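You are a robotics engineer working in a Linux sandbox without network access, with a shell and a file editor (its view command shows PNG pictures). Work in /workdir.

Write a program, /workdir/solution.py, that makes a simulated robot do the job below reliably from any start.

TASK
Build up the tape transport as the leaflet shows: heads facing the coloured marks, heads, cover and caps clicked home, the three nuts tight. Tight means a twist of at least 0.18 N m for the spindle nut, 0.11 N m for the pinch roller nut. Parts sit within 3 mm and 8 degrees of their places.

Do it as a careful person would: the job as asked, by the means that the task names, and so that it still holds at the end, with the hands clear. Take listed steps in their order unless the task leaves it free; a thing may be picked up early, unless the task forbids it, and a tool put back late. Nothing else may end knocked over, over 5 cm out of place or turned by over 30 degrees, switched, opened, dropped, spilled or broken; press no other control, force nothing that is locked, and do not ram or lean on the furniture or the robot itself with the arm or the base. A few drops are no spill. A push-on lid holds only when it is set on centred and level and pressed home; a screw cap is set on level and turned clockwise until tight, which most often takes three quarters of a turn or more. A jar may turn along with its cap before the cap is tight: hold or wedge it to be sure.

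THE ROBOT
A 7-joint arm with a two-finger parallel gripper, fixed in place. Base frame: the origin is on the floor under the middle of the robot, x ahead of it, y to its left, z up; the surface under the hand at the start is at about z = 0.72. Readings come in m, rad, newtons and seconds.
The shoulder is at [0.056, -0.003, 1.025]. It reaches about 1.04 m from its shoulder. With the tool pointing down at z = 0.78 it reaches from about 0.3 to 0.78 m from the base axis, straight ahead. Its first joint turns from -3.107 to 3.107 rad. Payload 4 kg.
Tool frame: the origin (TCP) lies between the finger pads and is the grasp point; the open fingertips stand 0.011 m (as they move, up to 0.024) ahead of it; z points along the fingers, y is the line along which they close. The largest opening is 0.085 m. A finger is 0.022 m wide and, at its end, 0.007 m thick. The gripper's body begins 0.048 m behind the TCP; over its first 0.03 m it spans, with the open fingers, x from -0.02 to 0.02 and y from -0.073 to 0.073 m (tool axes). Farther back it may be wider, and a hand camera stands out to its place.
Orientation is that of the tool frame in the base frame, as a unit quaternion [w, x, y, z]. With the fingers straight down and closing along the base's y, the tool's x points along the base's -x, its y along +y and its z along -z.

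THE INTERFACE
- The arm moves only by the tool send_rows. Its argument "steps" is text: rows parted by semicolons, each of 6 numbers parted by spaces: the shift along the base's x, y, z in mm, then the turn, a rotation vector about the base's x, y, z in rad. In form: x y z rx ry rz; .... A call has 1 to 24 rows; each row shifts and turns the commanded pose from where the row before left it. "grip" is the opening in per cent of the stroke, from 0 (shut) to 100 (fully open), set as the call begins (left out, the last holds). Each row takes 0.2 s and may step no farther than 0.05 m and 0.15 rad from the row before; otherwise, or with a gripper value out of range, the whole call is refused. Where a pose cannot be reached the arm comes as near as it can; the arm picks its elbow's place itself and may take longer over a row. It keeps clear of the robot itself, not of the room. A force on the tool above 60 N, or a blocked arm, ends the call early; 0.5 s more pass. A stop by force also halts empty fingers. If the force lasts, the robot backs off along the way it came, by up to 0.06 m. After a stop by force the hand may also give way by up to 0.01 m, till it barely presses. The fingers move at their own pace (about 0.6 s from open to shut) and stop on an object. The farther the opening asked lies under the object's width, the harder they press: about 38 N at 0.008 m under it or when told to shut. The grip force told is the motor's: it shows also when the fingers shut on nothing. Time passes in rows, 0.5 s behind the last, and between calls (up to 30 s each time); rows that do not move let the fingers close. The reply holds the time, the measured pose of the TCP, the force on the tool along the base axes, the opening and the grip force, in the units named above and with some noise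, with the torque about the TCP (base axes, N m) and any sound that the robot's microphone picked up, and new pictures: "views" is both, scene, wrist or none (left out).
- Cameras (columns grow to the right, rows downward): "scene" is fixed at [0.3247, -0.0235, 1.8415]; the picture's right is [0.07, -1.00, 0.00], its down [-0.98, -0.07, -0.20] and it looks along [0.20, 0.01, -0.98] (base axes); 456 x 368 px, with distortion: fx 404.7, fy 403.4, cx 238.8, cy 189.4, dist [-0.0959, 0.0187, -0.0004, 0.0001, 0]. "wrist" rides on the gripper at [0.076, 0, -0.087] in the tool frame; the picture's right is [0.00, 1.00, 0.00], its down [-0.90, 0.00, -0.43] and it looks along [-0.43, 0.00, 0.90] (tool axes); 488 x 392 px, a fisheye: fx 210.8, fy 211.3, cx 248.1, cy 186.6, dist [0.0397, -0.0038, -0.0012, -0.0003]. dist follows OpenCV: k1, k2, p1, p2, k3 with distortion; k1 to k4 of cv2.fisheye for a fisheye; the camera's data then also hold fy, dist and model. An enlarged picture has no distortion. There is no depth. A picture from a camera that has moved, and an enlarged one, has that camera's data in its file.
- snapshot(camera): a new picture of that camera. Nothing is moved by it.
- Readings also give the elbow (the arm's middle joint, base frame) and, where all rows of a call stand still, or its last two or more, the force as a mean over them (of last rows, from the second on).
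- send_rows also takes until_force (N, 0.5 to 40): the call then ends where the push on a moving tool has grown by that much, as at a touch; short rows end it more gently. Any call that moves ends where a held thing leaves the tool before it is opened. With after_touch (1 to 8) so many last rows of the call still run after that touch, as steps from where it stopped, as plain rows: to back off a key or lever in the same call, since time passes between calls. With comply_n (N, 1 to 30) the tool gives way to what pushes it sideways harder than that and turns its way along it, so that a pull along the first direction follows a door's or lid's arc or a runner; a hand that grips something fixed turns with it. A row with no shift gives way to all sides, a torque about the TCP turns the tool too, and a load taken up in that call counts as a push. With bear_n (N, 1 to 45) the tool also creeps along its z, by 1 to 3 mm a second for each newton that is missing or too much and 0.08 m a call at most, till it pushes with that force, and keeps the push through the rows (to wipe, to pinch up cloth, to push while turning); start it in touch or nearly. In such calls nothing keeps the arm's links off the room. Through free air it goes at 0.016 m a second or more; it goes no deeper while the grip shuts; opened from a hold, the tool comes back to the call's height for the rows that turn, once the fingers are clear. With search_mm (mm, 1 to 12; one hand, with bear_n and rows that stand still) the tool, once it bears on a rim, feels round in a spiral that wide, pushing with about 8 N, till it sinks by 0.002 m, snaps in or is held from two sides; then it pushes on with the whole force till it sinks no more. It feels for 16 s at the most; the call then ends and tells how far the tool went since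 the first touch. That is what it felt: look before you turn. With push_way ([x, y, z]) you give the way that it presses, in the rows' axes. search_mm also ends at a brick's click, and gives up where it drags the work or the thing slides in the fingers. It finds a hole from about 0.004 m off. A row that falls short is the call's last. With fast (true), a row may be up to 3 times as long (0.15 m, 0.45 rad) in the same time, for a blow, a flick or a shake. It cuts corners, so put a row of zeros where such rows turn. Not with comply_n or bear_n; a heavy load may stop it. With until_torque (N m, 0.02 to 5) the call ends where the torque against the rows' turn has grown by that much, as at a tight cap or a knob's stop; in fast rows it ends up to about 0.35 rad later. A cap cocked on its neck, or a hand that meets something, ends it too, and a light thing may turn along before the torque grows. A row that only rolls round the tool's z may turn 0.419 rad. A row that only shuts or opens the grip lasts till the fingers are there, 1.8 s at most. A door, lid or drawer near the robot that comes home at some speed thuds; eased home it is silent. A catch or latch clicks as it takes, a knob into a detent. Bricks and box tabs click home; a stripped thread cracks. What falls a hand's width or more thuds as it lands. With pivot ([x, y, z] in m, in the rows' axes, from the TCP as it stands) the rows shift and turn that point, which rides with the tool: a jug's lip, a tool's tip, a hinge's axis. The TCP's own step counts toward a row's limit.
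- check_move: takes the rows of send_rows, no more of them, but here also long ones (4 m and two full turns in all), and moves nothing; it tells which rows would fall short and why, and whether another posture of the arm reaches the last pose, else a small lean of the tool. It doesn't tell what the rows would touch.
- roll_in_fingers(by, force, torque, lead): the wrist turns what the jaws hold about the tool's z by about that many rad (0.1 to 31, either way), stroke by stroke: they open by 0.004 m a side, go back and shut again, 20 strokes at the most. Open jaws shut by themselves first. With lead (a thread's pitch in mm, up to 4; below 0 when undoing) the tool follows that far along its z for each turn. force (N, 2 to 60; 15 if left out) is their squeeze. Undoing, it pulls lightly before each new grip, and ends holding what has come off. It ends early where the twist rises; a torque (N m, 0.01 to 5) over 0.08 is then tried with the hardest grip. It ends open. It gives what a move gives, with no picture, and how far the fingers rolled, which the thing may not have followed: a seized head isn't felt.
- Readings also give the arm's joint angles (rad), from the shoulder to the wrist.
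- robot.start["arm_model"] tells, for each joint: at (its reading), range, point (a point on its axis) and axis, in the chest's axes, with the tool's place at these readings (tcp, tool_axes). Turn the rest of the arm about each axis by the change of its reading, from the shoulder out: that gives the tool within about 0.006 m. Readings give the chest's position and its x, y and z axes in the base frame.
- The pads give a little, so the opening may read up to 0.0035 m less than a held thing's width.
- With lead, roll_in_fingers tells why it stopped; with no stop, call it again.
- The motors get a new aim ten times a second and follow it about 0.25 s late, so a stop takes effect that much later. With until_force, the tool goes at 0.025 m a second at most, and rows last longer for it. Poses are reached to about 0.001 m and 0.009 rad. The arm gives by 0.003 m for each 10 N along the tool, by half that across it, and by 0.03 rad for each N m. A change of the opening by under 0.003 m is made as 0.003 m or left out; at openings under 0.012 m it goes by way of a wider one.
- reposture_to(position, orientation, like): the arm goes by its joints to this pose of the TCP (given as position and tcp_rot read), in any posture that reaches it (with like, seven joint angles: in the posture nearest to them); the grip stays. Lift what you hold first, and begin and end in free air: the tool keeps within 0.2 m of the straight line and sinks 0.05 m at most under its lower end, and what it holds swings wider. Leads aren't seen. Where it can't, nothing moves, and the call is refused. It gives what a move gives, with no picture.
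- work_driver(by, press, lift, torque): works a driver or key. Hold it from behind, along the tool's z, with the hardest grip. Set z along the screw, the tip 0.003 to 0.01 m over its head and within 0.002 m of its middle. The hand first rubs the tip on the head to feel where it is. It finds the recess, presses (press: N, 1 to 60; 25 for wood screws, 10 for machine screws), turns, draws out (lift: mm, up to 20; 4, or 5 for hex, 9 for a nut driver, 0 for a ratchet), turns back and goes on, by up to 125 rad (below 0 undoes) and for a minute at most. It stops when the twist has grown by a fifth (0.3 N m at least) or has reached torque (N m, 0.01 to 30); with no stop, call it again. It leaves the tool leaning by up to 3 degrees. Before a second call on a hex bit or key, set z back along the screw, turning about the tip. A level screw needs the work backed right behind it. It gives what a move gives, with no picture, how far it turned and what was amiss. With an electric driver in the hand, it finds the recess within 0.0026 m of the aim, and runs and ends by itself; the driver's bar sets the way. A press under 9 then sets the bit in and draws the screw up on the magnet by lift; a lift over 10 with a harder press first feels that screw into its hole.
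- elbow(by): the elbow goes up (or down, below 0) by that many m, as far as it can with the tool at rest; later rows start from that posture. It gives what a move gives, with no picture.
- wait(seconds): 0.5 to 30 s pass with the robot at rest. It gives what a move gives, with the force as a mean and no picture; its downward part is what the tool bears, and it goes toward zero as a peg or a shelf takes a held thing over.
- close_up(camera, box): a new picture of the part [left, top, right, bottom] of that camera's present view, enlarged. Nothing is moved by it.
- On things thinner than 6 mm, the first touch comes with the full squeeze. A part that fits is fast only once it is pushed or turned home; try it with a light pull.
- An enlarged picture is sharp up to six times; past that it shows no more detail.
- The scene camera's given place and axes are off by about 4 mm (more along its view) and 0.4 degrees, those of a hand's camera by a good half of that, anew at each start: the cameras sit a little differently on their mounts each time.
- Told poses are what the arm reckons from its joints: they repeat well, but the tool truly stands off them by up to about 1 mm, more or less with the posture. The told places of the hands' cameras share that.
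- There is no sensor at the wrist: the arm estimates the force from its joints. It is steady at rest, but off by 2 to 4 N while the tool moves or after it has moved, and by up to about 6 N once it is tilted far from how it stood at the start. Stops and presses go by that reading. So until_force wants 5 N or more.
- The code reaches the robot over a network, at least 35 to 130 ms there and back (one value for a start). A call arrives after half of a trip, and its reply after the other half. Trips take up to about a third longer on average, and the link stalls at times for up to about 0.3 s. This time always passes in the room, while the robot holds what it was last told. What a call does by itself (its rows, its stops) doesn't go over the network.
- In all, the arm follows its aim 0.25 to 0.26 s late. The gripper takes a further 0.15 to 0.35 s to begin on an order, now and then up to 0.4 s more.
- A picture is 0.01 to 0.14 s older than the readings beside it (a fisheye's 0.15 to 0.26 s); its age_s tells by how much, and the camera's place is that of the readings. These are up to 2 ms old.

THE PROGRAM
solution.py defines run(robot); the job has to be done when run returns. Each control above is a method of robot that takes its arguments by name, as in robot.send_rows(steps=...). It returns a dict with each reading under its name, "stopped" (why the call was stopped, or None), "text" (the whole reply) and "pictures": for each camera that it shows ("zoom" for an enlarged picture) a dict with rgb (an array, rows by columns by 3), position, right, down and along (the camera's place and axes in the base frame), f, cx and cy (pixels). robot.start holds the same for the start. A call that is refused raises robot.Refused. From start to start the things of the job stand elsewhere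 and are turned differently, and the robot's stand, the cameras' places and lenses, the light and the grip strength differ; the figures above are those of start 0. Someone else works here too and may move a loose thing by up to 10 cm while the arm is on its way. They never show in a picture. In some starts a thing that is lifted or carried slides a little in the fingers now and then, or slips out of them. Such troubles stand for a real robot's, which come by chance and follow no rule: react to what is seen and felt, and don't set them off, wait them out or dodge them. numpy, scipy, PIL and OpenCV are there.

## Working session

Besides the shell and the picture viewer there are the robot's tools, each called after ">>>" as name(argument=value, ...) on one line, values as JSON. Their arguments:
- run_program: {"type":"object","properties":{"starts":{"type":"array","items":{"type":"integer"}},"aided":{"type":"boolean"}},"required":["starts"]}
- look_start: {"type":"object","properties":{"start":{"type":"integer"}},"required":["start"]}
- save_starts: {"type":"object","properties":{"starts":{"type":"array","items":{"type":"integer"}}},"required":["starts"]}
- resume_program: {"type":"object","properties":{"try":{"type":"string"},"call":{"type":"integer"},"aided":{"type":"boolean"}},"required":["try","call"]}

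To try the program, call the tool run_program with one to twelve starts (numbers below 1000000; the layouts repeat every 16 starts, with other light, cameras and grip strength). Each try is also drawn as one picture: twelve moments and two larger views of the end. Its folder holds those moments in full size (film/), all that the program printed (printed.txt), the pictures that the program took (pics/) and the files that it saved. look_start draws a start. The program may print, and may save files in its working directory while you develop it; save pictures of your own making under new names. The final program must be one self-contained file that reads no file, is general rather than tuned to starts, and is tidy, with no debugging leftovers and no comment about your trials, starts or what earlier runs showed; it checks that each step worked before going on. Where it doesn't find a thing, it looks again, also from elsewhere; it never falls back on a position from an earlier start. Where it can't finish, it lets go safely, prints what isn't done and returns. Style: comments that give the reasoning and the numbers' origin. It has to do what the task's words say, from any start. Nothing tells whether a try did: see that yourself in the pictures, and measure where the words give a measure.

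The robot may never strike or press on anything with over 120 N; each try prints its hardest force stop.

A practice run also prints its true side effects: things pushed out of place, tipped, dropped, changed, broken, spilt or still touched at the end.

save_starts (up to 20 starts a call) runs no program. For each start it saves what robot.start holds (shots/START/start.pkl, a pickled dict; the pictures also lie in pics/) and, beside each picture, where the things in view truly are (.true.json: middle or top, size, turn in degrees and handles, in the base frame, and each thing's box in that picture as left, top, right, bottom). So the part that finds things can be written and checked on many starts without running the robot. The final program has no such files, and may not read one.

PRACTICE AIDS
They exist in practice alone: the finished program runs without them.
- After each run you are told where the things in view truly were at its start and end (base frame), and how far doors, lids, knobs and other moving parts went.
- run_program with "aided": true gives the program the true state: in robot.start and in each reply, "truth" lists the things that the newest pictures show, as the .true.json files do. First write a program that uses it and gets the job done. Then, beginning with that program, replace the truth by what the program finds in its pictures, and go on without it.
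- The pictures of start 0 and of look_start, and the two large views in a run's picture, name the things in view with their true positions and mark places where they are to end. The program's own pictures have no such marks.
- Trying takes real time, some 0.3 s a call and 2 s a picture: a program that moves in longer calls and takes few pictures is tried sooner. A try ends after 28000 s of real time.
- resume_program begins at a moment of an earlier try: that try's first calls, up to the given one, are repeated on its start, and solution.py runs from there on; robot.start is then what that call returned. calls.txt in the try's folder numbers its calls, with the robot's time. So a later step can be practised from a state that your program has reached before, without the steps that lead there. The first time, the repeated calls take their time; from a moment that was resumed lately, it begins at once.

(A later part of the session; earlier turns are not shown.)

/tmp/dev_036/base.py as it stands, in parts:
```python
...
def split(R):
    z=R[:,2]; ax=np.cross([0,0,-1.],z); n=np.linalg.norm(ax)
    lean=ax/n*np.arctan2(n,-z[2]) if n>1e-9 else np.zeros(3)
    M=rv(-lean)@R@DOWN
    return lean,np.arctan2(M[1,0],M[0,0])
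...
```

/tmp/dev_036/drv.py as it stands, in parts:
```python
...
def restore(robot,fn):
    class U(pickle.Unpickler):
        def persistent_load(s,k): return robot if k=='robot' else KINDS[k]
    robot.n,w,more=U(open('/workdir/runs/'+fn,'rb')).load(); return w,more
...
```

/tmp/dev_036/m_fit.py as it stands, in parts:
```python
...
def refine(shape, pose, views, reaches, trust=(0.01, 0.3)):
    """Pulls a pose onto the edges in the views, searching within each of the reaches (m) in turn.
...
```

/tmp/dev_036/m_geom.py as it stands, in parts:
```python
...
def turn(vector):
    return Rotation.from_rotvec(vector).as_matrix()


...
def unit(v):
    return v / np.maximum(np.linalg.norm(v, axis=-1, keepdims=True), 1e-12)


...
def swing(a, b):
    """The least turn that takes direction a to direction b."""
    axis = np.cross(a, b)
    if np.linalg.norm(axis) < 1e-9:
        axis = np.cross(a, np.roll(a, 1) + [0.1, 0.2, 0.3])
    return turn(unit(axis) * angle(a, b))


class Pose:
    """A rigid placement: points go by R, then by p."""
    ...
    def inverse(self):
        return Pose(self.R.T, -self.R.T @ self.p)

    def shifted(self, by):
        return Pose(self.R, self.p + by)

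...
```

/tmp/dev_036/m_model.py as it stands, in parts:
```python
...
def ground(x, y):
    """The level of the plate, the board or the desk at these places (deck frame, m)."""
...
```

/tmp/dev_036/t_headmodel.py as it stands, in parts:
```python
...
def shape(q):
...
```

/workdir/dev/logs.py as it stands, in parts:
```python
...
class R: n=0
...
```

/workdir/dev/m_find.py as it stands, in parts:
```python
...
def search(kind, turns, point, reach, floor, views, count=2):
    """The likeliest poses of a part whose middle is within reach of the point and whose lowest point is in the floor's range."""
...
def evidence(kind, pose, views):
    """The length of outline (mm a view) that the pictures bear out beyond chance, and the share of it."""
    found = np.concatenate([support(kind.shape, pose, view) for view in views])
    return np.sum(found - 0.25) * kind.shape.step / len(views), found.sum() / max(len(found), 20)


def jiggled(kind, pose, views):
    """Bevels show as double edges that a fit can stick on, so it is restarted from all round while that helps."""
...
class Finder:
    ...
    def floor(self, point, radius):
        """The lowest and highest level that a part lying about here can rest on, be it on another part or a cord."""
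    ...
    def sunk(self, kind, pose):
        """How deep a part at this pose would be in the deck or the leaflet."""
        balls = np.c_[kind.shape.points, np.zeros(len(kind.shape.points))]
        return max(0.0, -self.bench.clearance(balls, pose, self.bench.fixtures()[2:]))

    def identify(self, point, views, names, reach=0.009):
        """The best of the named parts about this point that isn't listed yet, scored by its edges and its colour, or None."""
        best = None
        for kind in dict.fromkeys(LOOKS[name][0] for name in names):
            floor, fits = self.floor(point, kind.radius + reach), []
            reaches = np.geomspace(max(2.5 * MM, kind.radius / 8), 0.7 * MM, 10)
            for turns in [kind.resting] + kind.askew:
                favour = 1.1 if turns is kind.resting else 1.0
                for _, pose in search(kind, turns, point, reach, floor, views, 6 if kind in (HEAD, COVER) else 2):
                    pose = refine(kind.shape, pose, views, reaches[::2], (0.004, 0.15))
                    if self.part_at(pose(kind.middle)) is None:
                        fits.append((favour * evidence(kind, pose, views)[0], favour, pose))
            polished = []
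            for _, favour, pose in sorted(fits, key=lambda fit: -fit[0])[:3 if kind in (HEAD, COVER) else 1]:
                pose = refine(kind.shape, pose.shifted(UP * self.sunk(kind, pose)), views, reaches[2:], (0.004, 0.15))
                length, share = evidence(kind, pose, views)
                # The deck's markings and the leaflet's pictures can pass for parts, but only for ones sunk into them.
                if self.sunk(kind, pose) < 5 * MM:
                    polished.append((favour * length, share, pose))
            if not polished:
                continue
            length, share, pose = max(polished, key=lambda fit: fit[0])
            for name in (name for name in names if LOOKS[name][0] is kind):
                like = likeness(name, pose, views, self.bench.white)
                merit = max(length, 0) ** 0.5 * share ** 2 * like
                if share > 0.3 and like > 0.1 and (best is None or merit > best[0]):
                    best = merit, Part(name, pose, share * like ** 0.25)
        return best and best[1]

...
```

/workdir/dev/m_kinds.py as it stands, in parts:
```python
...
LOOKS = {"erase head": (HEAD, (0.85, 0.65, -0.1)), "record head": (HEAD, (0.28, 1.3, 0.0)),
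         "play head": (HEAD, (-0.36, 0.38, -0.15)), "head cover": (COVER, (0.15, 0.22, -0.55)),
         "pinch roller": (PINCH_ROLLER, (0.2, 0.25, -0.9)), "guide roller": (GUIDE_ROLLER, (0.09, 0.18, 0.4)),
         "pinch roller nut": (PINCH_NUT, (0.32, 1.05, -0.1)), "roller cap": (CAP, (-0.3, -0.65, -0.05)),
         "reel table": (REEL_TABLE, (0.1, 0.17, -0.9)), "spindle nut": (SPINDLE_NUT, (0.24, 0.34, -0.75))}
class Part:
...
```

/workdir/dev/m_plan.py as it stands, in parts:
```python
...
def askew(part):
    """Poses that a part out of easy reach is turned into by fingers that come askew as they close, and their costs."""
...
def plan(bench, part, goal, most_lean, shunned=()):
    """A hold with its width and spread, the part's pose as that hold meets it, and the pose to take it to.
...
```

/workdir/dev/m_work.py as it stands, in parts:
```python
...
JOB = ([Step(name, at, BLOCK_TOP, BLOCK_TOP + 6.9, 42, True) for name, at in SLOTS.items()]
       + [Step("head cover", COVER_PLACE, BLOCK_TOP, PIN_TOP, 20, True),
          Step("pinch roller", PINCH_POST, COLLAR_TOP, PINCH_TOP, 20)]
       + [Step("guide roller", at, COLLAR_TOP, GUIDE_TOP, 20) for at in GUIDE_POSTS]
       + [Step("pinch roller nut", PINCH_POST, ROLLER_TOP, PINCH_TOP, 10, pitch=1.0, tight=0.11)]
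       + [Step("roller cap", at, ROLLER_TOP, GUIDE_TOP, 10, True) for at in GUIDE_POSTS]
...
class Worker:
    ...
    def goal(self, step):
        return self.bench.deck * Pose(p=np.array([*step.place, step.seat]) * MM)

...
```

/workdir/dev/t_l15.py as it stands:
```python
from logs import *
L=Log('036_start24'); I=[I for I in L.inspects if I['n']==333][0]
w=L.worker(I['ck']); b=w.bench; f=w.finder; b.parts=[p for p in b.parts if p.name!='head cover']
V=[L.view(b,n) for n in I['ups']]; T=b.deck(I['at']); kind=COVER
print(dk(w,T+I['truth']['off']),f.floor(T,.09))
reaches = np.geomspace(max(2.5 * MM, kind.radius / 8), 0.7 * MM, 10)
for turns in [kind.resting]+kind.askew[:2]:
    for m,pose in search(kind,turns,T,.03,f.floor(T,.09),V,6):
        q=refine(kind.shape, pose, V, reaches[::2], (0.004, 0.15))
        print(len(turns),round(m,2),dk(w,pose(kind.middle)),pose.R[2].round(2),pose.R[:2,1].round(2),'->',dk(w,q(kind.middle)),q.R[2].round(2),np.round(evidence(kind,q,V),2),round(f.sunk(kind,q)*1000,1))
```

```bash
cd /workdir/dev; cat m_fit.py | sed -n 1,50p; cat >> t_l15.py <<'E'
print()
for turns in [kind.resting]+kind.askew[:1]:
    m,pose=search(kind,turns,T,.03,f.floor(T,.09),V,1)[0]
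    q=refine(kind.shape, pose, V, reaches[::2], (0.004, 0.15))
    for nm,start,rs in (('lift',q.shifted(UP*f.sunk(kind,q)),reaches[2:]),('lift raw',pose.shifted(UP*f.sunk(kind,pose)),reaches[2:]),('lift fine',q.shifted(UP*f.sunk(kind,q)),reaches[5:])):
        r=refine(kind.shape,start,V,rs,(0.004,0.15)); j=jiggled(kind,r,V)
        print(nm,dk(w,r(kind.middle)),r.R[2].round(2),np.round(evidence(kind,r,V),2),round(f.sunk(kind,r)*1000,1),'jig',dk(w,j(kind.middle)),j.R[2].round(2),np.round(evidence(kind,j,V),2))
E
OMP_NUM_THREADS=1 python t_l15.py | tail -6
```

```text
from m_arm import *


def refine(shape, pose, views, reaches, trust=(0.01, 0.3)):
    """Pulls a pose onto the edges in the views, searching within each of the reaches (m) in turn.

    trust is how far (m, rad) the first pose may be off; it holds what the pictures leave open.
    """
    first, hold = pose, np.repeat(trust, 3) ** -2.0 if len(trust) == 2 else np.array(trust) ** -2.0
    for reach in reaches:
        off = np.r_[pose.p - first.p, turn_vector(pose.R @ first.R.T)]
        H, g = np.diag(hold), -hold * off
        for view in views:
            J, miss, weight = edge_terms(shape, pose, view, reach)
            H += J.T @ (J * weight[:, None])
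            g += J.T @ (miss * weight)
        pose = pose.nudged(np.linalg.solve(H, g))
    return pose


def edge_terms(shape, pose, view, reach):
    """How each edge point moves across its edge with a nudge of the pose, how far it is off (m), and its weight."""
    _, points, uv, normal = outline(shape, pose, view)
    if not len(points):
        return np.zeros((0, 6)), np.zeros(0), np.zeros(0)
    depth = (points - view.camera.p) @ view.camera.z
    reach_px = max(1.5, reach * view.f / depth.mean())
    offset, quality = nearest_edges(view, uv, normal, reach_px)
    across = np.c_[normal, -np.sum(normal * (uv - view.centre), 1) / view.f] @ view.camera.R.T
    noise = 0.25 * MM + 0.5 * depth / view.f      # the outlines' own error, and half a pixel
    weight = quality / (1 + (offset / (0.4 * reach_px)) ** 2) / noise ** 2
    return np.c_[across, np.cross(points - pose.p, across)], offset * depth / view.f, weight


def support(shape, pose, view):
    """For each edge point that should show, how well (0 to 1) the picture has an edge there."""
    _, _, uv, normal = outline(shape, pose, view)
    if not len(uv):
        return np.zeros(0)
    slack = max(1.0, 0.45 * MM * view.scale(pose.p))
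    offset, quality = nearest_edges(view, uv, normal, 1.5 * slack)
    return quality * np.exp(-(offset / slack) ** 2)


def plan_view(view, frame, xs, ys, level):
    """The picture laid onto a level of the frame (rows along x, columns along y), and where it shows that level."""
    grid = frame(np.stack(np.broadcast_arrays(xs[:, None], ys[None, :], level), -1))
    return sample(view.rgb, view.project(grid)), view.shows(grid.reshape(-1, 3)).reshape(grid.shape[:2])


lift [10.7, 8.5, 11.8] [-0.28  0.01  0.96] [127.71   0.47] 8.2 jig [15.1, 5.7, 9.4] [-0.28 -0.    0.96] [143.74   0.5 ]
lift raw [13.5, 5.8, 13.7] [-0.02 -0.01  1.  ] [76.98  0.38] 2.9 jig [11.9, 7.0, 19.8] [-0.29  0.    0.96] [339.84   0.79]
lift fine [10.9, 8.2, 14.1] [-0.3   0.    0.95] [126.36   0.46] 5.7 jig [11.9, 7.0, 19.8] [-0.29  0.    0.96] [339.82   0.79]
lift [10.6, 8.3, 13.3] [-0.31 -0.01  0.95] [119.41   0.45] 6.9 jig [11.9, 7.0, 19.8] [-0.29  0.    0.96] [339.82   0.79]
lift raw [11.9, 7.0, 19.8] [-0.29 -0.    0.96] [338.79   0.79] 0.0 jig [11.9, 7.0, 19.8] [-0.29  0.    0.96] [339.82   0.79]
lift fine [11.0, 8.1, 14.4] [-0.29  0.    0.96] [127.09   0.47] 5.3 jig [11.9, 7.0, 19.8] [-0.29  0.    0.96] [339.82   0.79]
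```

```bash
cd /workdir/dev; python - <<'E'
s=open('m_find.py').read()
s=s.replace('''                    pose = refine(kind.shape, pose, views, reaches[::2], (0.004, 0.15))
''','''                    pose = refine(kind.shape, pose.shifted(UP * self.sunk(kind, pose)), views, reaches[::2], (0.004, 0.15))
''')
open('m_find.py','w').write(s)
E
OMP_NUM_THREADS=1 python t_reinsp.py 036 24:333 36:450
cat > t_chain.py <<'E'
"""do the turn-over plans converge?"""
import sys,time,glob
from drv import *
class R: n=0
rng=np.random.default_rng(int(sys.argv[1]))
run=sorted(glob.glob('/workdir/runs/023_*'))[int(sys.argv[1])]; cks=sorted(glob.glob(run+'/ck_*'),key=lambda f:int(f.split('_')[-1][:-4]))
def lay(b,K,Rm,xy):
    P=(K.shape.points-K.middle)@Rm.T; return b.deck*Pose(Rm,np.r_[xy,ground(*xy)-P[:,2].min()]-Rm@K.middle)
def nm(u): return {(0,0,1):'U',(0,0,-1):'D',(1,0,0):'X',(-1,0,0):'x',(0,1,0):'Y',(0,-1,0):'y'}.get(tuple(np.round(u,2)),str(np.round(u,1).tolist()))
F,B=unit(np.array([.61,0,.79])),unit(np.array([-.66,0,.75]))
for k,ups in ((0,[F,F,B,B,X,-X,-UP,UP]),(2,[F,F,B,B,X,X,-X,-UP]),(3,[-UP,-UP,X,-X,Y]),(4,[X]),(5,[X]),(7,[-UP,X]),(8,[-UP,X]),(10,[-UP,-UP,X,unit(np.array([.3,0,-.95]))]),(12,[-UP,X])):
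  o=[]
  for up in ups:
    w,_=restore(R(),cks[k].split('runs/')[1]); b=w.bench; step=JOB[k]; K=LOOKS[step.name][0]; b.cords=np.zeros((0,3)); b.parts=[p for p in b.parts if p.fitted]
    part=Part(step.name,lay(b,K,turn(UP*rng.uniform(0,6.28))@swing(up,UP),np.array([0.0,-.27]))); b.parts.append(part); s=nm(up)
    for _ in range(6):
        try: way=plan(b,part,w.goal(step),np.radians(step.most_lean))
        except Setback: way=None
        if way is None: s+=' NOWAY'; break
        if way.final: s+=' F'; break
        T=b.deck.inverse()*way.target; u=T.R[2]; rest=max([UP,-UP,X,-X,Y,-Y]+[up],key=lambda r:r@u); s+=f'>{nm(u)}({way.cost:.0f})'
        part.pose=lay(b,K,swing(T.R@rest,UP)@T.R,T(K.middle)[:2])
    o.append(s)
  print(step.name,' | '.join(o),flush=True)
E
(OMP_NUM_THREADS=1 python t_chain.py 1 > /tmp/ch1.txt 2>&1 &); OMP_NUM_THREADS=1 timeout 500 python t_chain.py 3; sleep 15; echo; cat /tmp/ch1.txt
```

```text
ok  036_start24 n333 head cover first=False at [18.0, 0.0, 22.8] d=9 tilt=18.0 old=('head cover', 0.77) new=('head cover', 0.79, [-0.3, 0.0, 1.0]) err=0.9 cpu=4.8
ok  036_start36 n450 head cover first=False at [70.1, 244.0, -24.7] d=46 tilt=172.0 old=None new=None err=None cpu=5.8
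rss 194

erase head [0.6, 0.0, 0.8] F | [0.6, 0.0, 0.8]>[0.6, 0.0, 0.8](47)>X(50)>Y(57)>Y(7) F | [-0.7, 0.0, 0.8]>[-0.7, 0.0, 0.8](49)>x(50)>y(53)>y(7) F | [-0.7, 0.0, 0.8]>[-0.7, 0.0, 0.8](49)>x(50)>y(53)>y(7) F | X>X(48)>y(15) F | x>x(49)>Y(53)>Y(7) F | D>Y(11) F | U F
```

```bash
cd /workdir/dev; (OMP_NUM_THREADS=1 nohup python t_reinsp.py 036 36 24 12 13 14 15 16 17 26 27 > /tmp/reinsp_a.txt 2>&1 &); for i in $(seq 110); do pgrep -f t_chain >/dev/null || break; sleep 5; done; cat /tmp/ch1.txt
```

```text
erase head [0.6, 0.0, 0.8] F | [0.6, 0.0, 0.8]>[0.6, 0.0, 0.8](47)>X(50)>Y(57)>Y(7) F | [-0.7, 0.0, 0.8]>[-0.7, 0.0, 0.8](49)>x(50)>y(53)>y(7) F | [-0.7, 0.0, 0.8]>[-0.7, 0.0, 0.8](49)>x(50)>y(53)>y(7) F | X>X(48)>y(15) F | x>x(49)>Y(53)>Y(7) F | D>Y(11) F | U F
```

```bash
pgrep -af "t_chain|t_reinsp"; cat /tmp/ch1.txt; echo; grep -h "BAD\|rss\|Error" /tmp/reinsp_a.txt | tail -40; tail -3 /tmp/reinsp_a.txt; cd /workdir/dev; ls; wc -l m_*.py head.txt
```

```text
erase head [0.6, 0.0, 0.8] F | [0.6, 0.0, 0.8]>[0.6, 0.0, 0.8](47)>X(50)>Y(57)>Y(7) F | [-0.7, 0.0, 0.8]>[-0.7, 0.0, 0.8](49)>x(50)>y(53)>y(7) F | [-0.7, 0.0, 0.8]>[-0.7, 0.0, 0.8](49)>x(50)>y(53)>y(7) F | X>X(48)>y(15) F | x>x(49)>Y(53)>Y(7) F | D>Y(11) F | U F

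ok  036_start36 n97 erase head first=False at [18.0, -0.0, 8.8] d=1 tilt=90.0 old=('erase head', 0.7) new=('erase head', 0.7, [-0.0, 1.0, -0.0]) err=0.7 cpu=5.2
ok  036_start36 n119 erase head first=False at [18.0, 0.0, 8.8] d=1 tilt=90.0 old=('erase head', 0.65) new=('erase head', 0.66, [-0.0, 1.0, 0.0]) err=1.4 cpu=4.6
ok  036_start36 n138 erase head first=False at [18.0, 0.0, 8.8] d=1 tilt=90.0 old=('erase head', 0.74) new=('erase head', 0.74, [-0.0, 1.0, -0.0]) err=1.4 cpu=5.0
__pycache__
base.py
build.py
collect.py
data.py
deck.pkl
deck2.pkl
devsol.sh
dragtest.py
drv.py
eyes.pkl
head.txt
lg.sh
logs.py
m_arm.py
m_bench.py
m_find.py
m_fit.py
m_geom.py
m_kinds.py
m_model.py
m_plan.py
m_view.py
m_work.py
meas_deck.py
meas_deck2.py
meas_parts.py
meas_parts2.py
measure.py
mess.py
mess2.py
offline.py
ortho.py
sheet.py
st.sh
stress.py
t_034.py
t_big.py
t_cand.py
t_chain.py
t_class.py
t_class2.py
t_col.py
t_cov.py
t_cov2.py
t_cov3.py
t_crops.py
t_deck.py
t_drag.py
t_drop.py
t_drop2.py
t_edges.py
t_find.py
t_flip.py
t_hand.py
t_headmodel.py
t_held.py
t_held2.py
t_held3.py
t_hit.py
t_ins.py
t_insp.py
t_l15.py
t_l8.py
t_leads.py
t_mosaic.py
t_one.py
t_pics.py
t_plan.py
t_reinsp.py
t_rob.py
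t_runinsp.py
t_sum.py
t_surv.py
t_wall.py
tap.py
   140 m_arm.py
   165 m_bench.py
   399 m_find.py
   105 m_fit.py
   170 m_geom.py
   175 m_kinds.py
   128 m_model.py
   244 m_plan.py
    94 m_view.py
   375 m_work.py
    15 head.txt
  2010 total
```

```bash
cd /workdir/dev; cat t_chain.py; cat m_plan.py; free -m
```

```text
"""do the turn-over plans converge?"""
import sys,time,glob
from drv import *
class R: n=0
rng=np.random.default_rng(int(sys.argv[1]))
run=sorted(glob.glob('/workdir/runs/023_*'))[int(sys.argv[1])]; cks=sorted(glob.glob(run+'/ck_*'),key=lambda f:int(f.split('_')[-1][:-4]))
def lay(b,K,Rm,xy):
    P=(K.shape.points-K.middle)@Rm.T; return b.deck*Pose(Rm,np.r_[xy,ground(*xy)-P[:,2].min()]-Rm@K.middle)
def nm(u): return {(0,0,1):'U',(0,0,-1):'D',(1,0,0):'X',(-1,0,0):'x',(0,1,0):'Y',(0,-1,0):'y'}.get(tuple(np.round(u,2)),str(np.round(u,1).tolist()))
F,B=unit(np.array([.61,0,.79])),unit(np.array([-.66,0,.75]))
for k,ups in ((0,[F,F,B,B,X,-X,-UP,UP]),(2,[F,F,B,B,X,X,-X,-UP]),(3,[-UP,-UP,X,-X,Y]),(4,[X]),(5,[X]),(7,[-UP,X]),(8,[-UP,X]),(10,[-UP,-UP,X,unit(np.array([.3,0,-.95]))]),(12,[-UP,X])):
  o=[]
  for up in ups:
    w,_=restore(R(),cks[k].split('runs/')[1]); b=w.bench; step=JOB[k]; K=LOOKS[step.name][0]; b.cords=np.zeros((0,3)); b.parts=[p for p in b.parts if p.fitted]
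    part=Part(step.name,lay(b,K,turn(UP*rng.uniform(0,6.28))@swing(up,UP),np.array([0.0,-.27]))); b.parts.append(part); s=nm(up)
    for _ in range(6):
        try: way=plan(b,part,w.goal(step),np.radians(step.most_lean))
        except Setback: way=None
        if way is None: s+=' NOWAY'; break
        if way.final: s+=' F'; break
        T=b.deck.inverse()*way.target; u=T.R[2]; rest=max([UP,-UP,X,-X,Y,-Y]+[up],key=lambda r:r@u); s+=f'>{nm(u)}({way.cost:.0f})'
        part.pose=lay(b,K,swing(T.R@rest,UP)@T.R,T(K.middle)[:2])
    o.append(s)
  print(step.name,' | '.join(o),flush=True)
from m_find import *
from scipy.spatial import cKDTree


# ---------------------------------------------------------------- choosing how to hold a part
# Costs only rank the choices. A full, upright grip with room all round comes to 1 or 2, a leaning or cramped one to
# 6 or more, which is where putting the part down for a second grip begins to pay; each further grip is reckoned at 30.

class Holds:
    """All ways to hold a kind of part: tool poses in the part's frame, each with its width and a cost.

    A grip is a closing axis, the width along it, and the line or patch (mm) that the pads can bear on.
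    """

    def __init__(self, grips, wanted, shifts, flips=(1, -1)):
        found = []
        for closing, width, contact, extra in grips:
            closing, middle = np.array(closing, float), contact.mean(0)
            first = -UP if closing[2] == 0 else X
            for lean, flip in itertools.product(np.radians(np.arange(-180, 180, 5)), flips):
                z, y = turn(closing * lean) @ first, closing * flip
                R = np.c_[np.cross(y, z), y, z]
                for depth, shift in itertools.product(np.arange(-1, 13, 1.0), shifts):
                    tip = middle + R @ [shift, 0, depth]
                    local = (contact - tip) @ R
                    share = np.mean((np.abs(local[:, 0]) < 10.5) & (local[:, 2] < -0.3) & (local[:, 2] > -30))
                    if share >= wanted:
                        found.append((R, tip * MM - z * tip_ahead(width * MM), width * MM,
                                      extra + 3 * (1 - share) ** 2 + (shift / 10) ** 2 + 0.02 * depth))
        self.R, self.p, self.width, self.cost = map(np.array, zip(*found))

    def pose(self, i):
        return Pose(self.R[i], self.p[i])


@functools.cache
def holds_for(kind):
    if kind is HEAD:
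        along = np.arange(1.5, 21)
        return Holds([(X, 23, lattice(-0.5, 0, along), 0), (Y, 18, lattice((-3, 1.5, 6), 0, along), 0.5),
                      (UP, 29, lattice(0, np.arange(-5, 5.1), 7.55), 1.5)], 0.55, (-6, -3, 0, 3, 6))
    if kind is COVER:
        grips = [(X, 38, lattice(0, (y - 4, y, y + 4), np.arange(19, 29)), abs(y) / 12) for y in (0, -32, 32)]
        # Fallen on its top, it can be taken by a leg; on its side, from top to bottom, by its back wall or a leg.
        grips += [(X, 38, lattice(0, (y - 4, y, y + 4), np.arange(2, 16)), 5) for y in (-51, 51)]
        grips += [(UP, 29, lattice(x + np.arange(-4, 5), (y - 4, y, y + 4), 14.5), 3 + abs(y) / 12)
                  for x, y in ((14, 0), (14, -32), (14, 32), (-14, -51), (-14, 51))]
        return Holds(grips, 0.6, (0,))
    _, _, radius, _, height = max(kind.shape.barrels, key=lambda barrel: (barrel[2], barrel[4])) / MM
    grips = [(Y, 2 * radius, lattice(0, 0, np.arange(0.5, height, 0.5)), 0)]
    if kind is not REEL_TABLE:
        # One that has rolled against something may have only its faces free.
        grips.append((UP, 2 * kind.middle[2] / MM, circle(min(radius - 2, 8), kind.middle[2] / MM, 16), 3))
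    return Holds(grips, 0.5, (-8, -4, 0, 4, 8), (1,))


def alike(kind, pose, reversible):
    """The poses that can't be told from this one: a round part's turns about its axis, with its y level to begin with."""
    if kind in (HEAD, COVER):
        return [pose]
    middle, turns = pose(kind.middle), []
    for z in [z for z in (pose.z, -pose.z) if z[2] > -0.5] if reversible else [pose.z]:
        y = unit(np.cross(z, UP if abs(z[2]) < 0.999 else middle))
        turns += [np.c_[np.cross(y, z), y, z] @ turn(UP * spin) for spin in np.radians(np.arange(0, 360, 10))]
    return [Pose(R, middle - R @ kind.middle) for R in turns]


def askew(part):
    """Poses that a part out of easy reach is turned into by fingers that come askew as they close, and their costs."""
    middle, poses, costs = part.middle, [], []
    for yaw, lean in itertools.product((-0.4, -0.2, 0, 0.2, 0.4), (0, -0.17)):
        T = turn(UP * yaw) @ turn(np.cross(UP, unit(middle * [1, 1, 0])) * lean)
        for pose in alike(part.kind, part.pose, part.kind.reversible)[::3]:
            poses.append(Pose(T @ pose.R, middle - T @ pose.R @ part.kind.middle))
            costs.append(4 + 10 * (yaw ** 2 + 3 * lean ** 2))
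    return poses, np.array(costs)


# Free places on the deck's plate, between the head block and the reels, to put a part down for a better grip.
PARKING = [(18, 0), (70, 0), (0, 45), (0, -45), (-5, 115), (5, -105)]
# A quarter turn in one grip often brings a finger onto the plate, so a part may also be left just past its tipping
# point, to sink onto its next face. These are the directions that then point up; a round part can lie on its side too,
# and a head on its curved face.
SINKING = [X, unit(UP + 0.3 * X), unit(UP + 0.6 * X)]
UNSTEADY = {HEAD: [X], COVER: [unit(UP + 0.7 * X), unit(UP - 0.7 * X)],
            **dict.fromkeys((CAP, PINCH_NUT, SPINDLE_NUT), SINKING + [unit(X - 0.3 * UP)])}
SPREAD = 0.012      # how much wider than a part the fingers come down round it
LET_GO = 0.007      # and how much they open to leave it


def gaps_round(bench, part, centres, radii):
    """Gaps from sets of balls (3, balls, sets) to the cords and to every solid but the part's own."""
    limit, flat = 0.01, centres.reshape(3, -1)
    low, high = flat.min(1) - radii.max() - limit, flat.max(1) + radii.max() + limit
    things = [(shape, pose, 0) for shape, pose in bench.fixtures()]
    # Loose parts are less surely placed than fitted ones, so they get 2 mm more.
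    things += [(other.kind.shape, other.pose, 0 if other.fitted else 2 * MM) for other in bench.parts
               if other is not part and np.all(np.abs(other.middle - (low + high) / 2) < (high - low) / 2 + other.kind.radius)]
    gaps = [shape.gaps((pose.R.T @ (flat - pose.p[:, None])).reshape(centres.shape), radii + margin, limit)
            for shape, pose, margin in things]
    if len(bench.cords):
        distance = cKDTree(bench.cords).query(flat.T, distance_upper_bound=0.016)[0].reshape(centres.shape[1:])
        gaps.append(np.minimum((distance - radii[:, None]).min(0), limit)[None])
    return np.vstack(gaps)


class Costs:
    """The cost of each hold (rows) with the part at each of some poses (columns); infinite where the hand can't be.

    At first only the fingertips' corners are tested, which gives a bound. The whole hand is tested when asked for.
    """

    def __init__(self, bench, part, holds, poses, spread, allowed=True, extra=0.0, shunned=()):
        self.bench, self.part, self.holds, self.spread = bench, part, holds, spread
        self.R, self.p = np.array([pose.R for pose in poses]), np.array([pose.p for pose in poses])
        rows, columns = np.nonzero((holds.R[:, :, 2] @ self.R[:, 2].T < -0.45) & np.reshape(allowed, (-1, 1)))
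        R, p = self.hand(rows, columns)
        fine = bench.arm.reaches(R, p) & bench.arm.reaches(R, p - 0.03 * R[..., 2]) & bench.arm.reaches(R, p + 0.03 * UP, -0.006)
        self.base = np.full((len(holds.cost), len(poses)), np.inf)
        strain = 0.1 * bench.arm.roll(R, p) ** 2 + 0.2 * bench.arm.posture(p, R[..., 2])[1] ** 2
        for failed in shunned:
            strain += 4 * (np.abs(R[..., 1] @ failed.R[:, 1]) > 0.9) * (R[..., 2] @ failed.z > 0.97)
        self.base[rows, columns] = np.where(fine, 3 * (1 + R[:, 2, 2]) + strain, np.inf)
        self.base += extra
        self.cost, self.tested = self.base.copy(), np.isinf(self.base)
        self.test(rows[fine], columns[fine], False)
        self.whole = self, np.arange(len(poses))

    def hand(self, rows, columns):
        R = self.R[columns]
        return R @ self.holds.R[rows], np.einsum("nij,nj->ni", R, self.holds.p[rows]) + self.p[columns]

    def test(self, rows, columns, whole):
        for width in np.unique(self.holds.width[rows]):
            balls = hand_balls(width + self.spread)
            if whole:
                # The open hand, and the fingertips once more where they end up and on their way in.
                balls = np.vstack([balls, hand_balls(width)[TIPS], balls[TIPS] - [0, 0, 0.012, 0]])
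            else:
                balls = balls[TIP_CORNERS]
            at = rows[self.holds.width[rows] == width], columns[self.holds.width[rows] == width]
            R, p = self.hand(*at)
            gaps = gaps_round(self.bench, self.part, balls[:, :3] @ R.transpose(1, 2, 0) + p.T[:, None], balls[:, 3])
            crowding = 1.5 * np.sum(np.exp(-gaps / 0.002) - np.exp(-5), 0)
            self.cost[at] = np.where(gaps.min(0) > 1.2 * MM, self.base[at] + crowding, np.inf)
            self.tested[at] = whole | np.isinf(self.cost[at])


def cheapest(extra, *tables):
    """The least sum of a hold's extra cost and its costs in the tables, each (table, columns); that hold; its columns."""
    while True:
        total = extra + sum(table.cost[:, columns].min(1) for table, columns in tables)
        rows = np.argsort(total)[:80]
        picks = [columns[table.cost[np.ix_(rows, columns)].argsort(1)[:, :3]] for table, columns in tables]
        if np.isinf(total[rows[0]]) or all(table.tested[rows[0], pick[0, 0]] for (table, _), pick in zip(tables, picks)):
            return total[rows[0]], rows[0], [pick[0, 0] for pick in picks]
        for (table, _), pick in zip(tables, picks):
            i, j = np.nonzero(~table.tested[rows[:, None], pick] & np.isfinite(total[rows, None]))
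            table.test(rows[i], pick[i, j], True)


def parking(bench, part):
    """Poses at the first free parking place, lying every way that the part can, and their upward directions."""
    kind, lying = part.kind, part.pose.R[2]
    ways = kind.rests + UNSTEADY.get(kind, SINKING)
    if kind is COVER and lying[2] < -0.7:
        ways = ways + [Y, -Y]      # on its top it is too flat to tip sideways, so it goes over its end
    if kind not in (HEAD, COVER):
        lying = np.array([np.hypot(*lying[:2]), 0, abs(lying[2]) if kind.reversible else lying[2]])
    # Hemmed in, it may allow only a grip that can't turn it over, so it can also be put down just as it lies.
    ways = ways + [lying] * all(angle(up, lying) > 0.15 for up in ways)
    for x, y in PARKING:
        poses, ups = [], []
        for up in ways:
            for R in spun([up], 24):
                under = -((kind.shape.points - kind.middle) @ R[2]).min()
                poses.append(bench.deck * Pose(R, np.array([x * MM, y * MM, under]) - R @ kind.middle))
                ups.append(up)
        centres = np.array([pose(kind.shape.points[::3]) for pose in poses]).T
        centres[2] = np.maximum(centres[2], bench.deck.p[2] + 6.5 * MM)
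        free = np.flatnonzero(gaps_round(bench, part, centres, np.full(centres.shape[1], 6 * MM)).min(0) > 0)
        if len(free) > 0.2 * len(poses):
            return [poses[i] for i in free], [ups[i] for i in free]
    raise Setback("no free place to put a part down")


Plan = collections.namedtuple("Plan", "hold width spread met target final cost")


def plan(bench, part, goal, most_lean, shunned=()):
    """A hold with its width and spread, the part's pose as that hold meets it, and the pose to take it to.

    That is final if one hold does for taking and fitting; otherwise it is the parking pose from which it gets on best.
    Grasps like the shunned ones, which have failed, cost more. There is no plan where no grip gets at the part.
    """
    kind, holds = part.kind, holds_for(part.kind)
    goals, square = alike(kind, goal, False), -holds.R[:, 2, 2]
    fitting = Costs(bench, part, holds, goals, LET_GO, square > np.cos(most_lean + 0.01), 6 * (1 - square[:, None])).whole
    best = Plan(*[None] * 6, np.inf)
    for (poses, extra), spread in ((alike(kind, part.pose, kind.reversible), 0.0), SPREAD), (askew(part), 2 * SPREAD):
        if best.cost < 12:
            break
        taking = Costs(bench, part, holds, poses, spread, extra=extra, shunned=shunned).whole
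        cost, i, (j, k) = cheapest(holds.cost, taking, fitting)
        if cost < best.cost:
            best = Plan(holds.pose(i), holds.width[i], spread, poses[j], goals[k], True, cost)
        if best.cost < 6:
            break
        places, ups = parking(bench, part)
        leaving = Costs(bench, part, holds, places, LET_GO, np.isfinite(taking[0].cost).any(1))
        retaking = Costs(bench, part, holds, places, SPREAD, np.isfinite(fitting[0].cost).any(1))
        for k, (place, up) in enumerate(zip(places, ups)):
            column = np.array([k])
            # A part that needs turning over gets there by steps, each with its top a quarter turn nearer to up.
            further = 30 + 10 * angle(up, UP) + 20 * (up @ part.pose.R[2] > 0.9 and part.pose.p[2] > bench.deck.p[2] - 0.005)
            onward = 2 + min(further, cheapest(holds.cost, (retaking, column), fitting)[0]) + 12 * np.arccos(min(1, np.abs(up).max()))
            if onward < best.cost:
                cost, i, (j, _) = cheapest(holds.cost + onward, taking, (leaving, column))
                if cost < best.cost:
                    best = Plan(holds.pose(i), holds.width[i], spread, poses[j], place, False, cost)
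    return best if np.isfinite(best.cost) else None


def dragging(bench, part):
    """For a part that no grip gets at: a pose of the shut hand on its top, and a level pull that takes both into the open."""
    points, pulls, balls = part.pose(part.kind.shape.points[::3]), circle(0.024, 0, 24), hand_balls(0)
    top = np.r_[part.middle[:2], points[:, 2].max()]
    points[:, 2] = np.maximum(points[:, 2], points[:, 2].min() + 0.01)      # what it stands on isn't in its way
    cost = 5 * np.linalg.norm((top + pulls)[:, :2], axis=1)
    for share in (0.2, 0.6, 1):
        cost += np.exp(-gaps_round(bench, part, points.T[..., None] + share * pulls.T[:, None], 0 * points[:, 0]) / 0.004).sum(0)
    # Nor is it to be drawn over an edge.
    cost += 2 * (ground(*bench.deck.inverse()(top + 1.5 * pulls).T[:2]) < ground(*bench.deck.inverse()(top)[:2]))
    R = np.array([facing(yaw, unit(np.cross(top, UP)) * lean) for lean in np.radians([0, 15, 30, -15])
                  for yaw in np.radians(np.arange(0, 360, 15))])
    for pull, aside in itertools.product(pulls[np.argsort(cost)[:6]], (0, 0.15, 0.3, 0.45)):
        p, fine = top + aside * pull - R[..., 2] * tip_ahead(0), True
        for end in (p - UP * 2 * MM, p + pull):
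            gaps = gaps_round(bench, part, balls[:, :3] @ R.transpose(1, 2, 0) + end.T[:, None], balls[:, 3])
            fine &= bench.arm.reaches(R, end) & (gaps.min(0) > 1.2 * MM)
        if fine.any():
            i = np.argmax(fine)
            return Pose(R[i], p[i]), pull
    raise Setback(f"no way to get at the {part.name}")
               total        used        free      shared  buff/cache   available
Mem:            3984         506        3289          13         415        3478
Swap:              0           0           0
```

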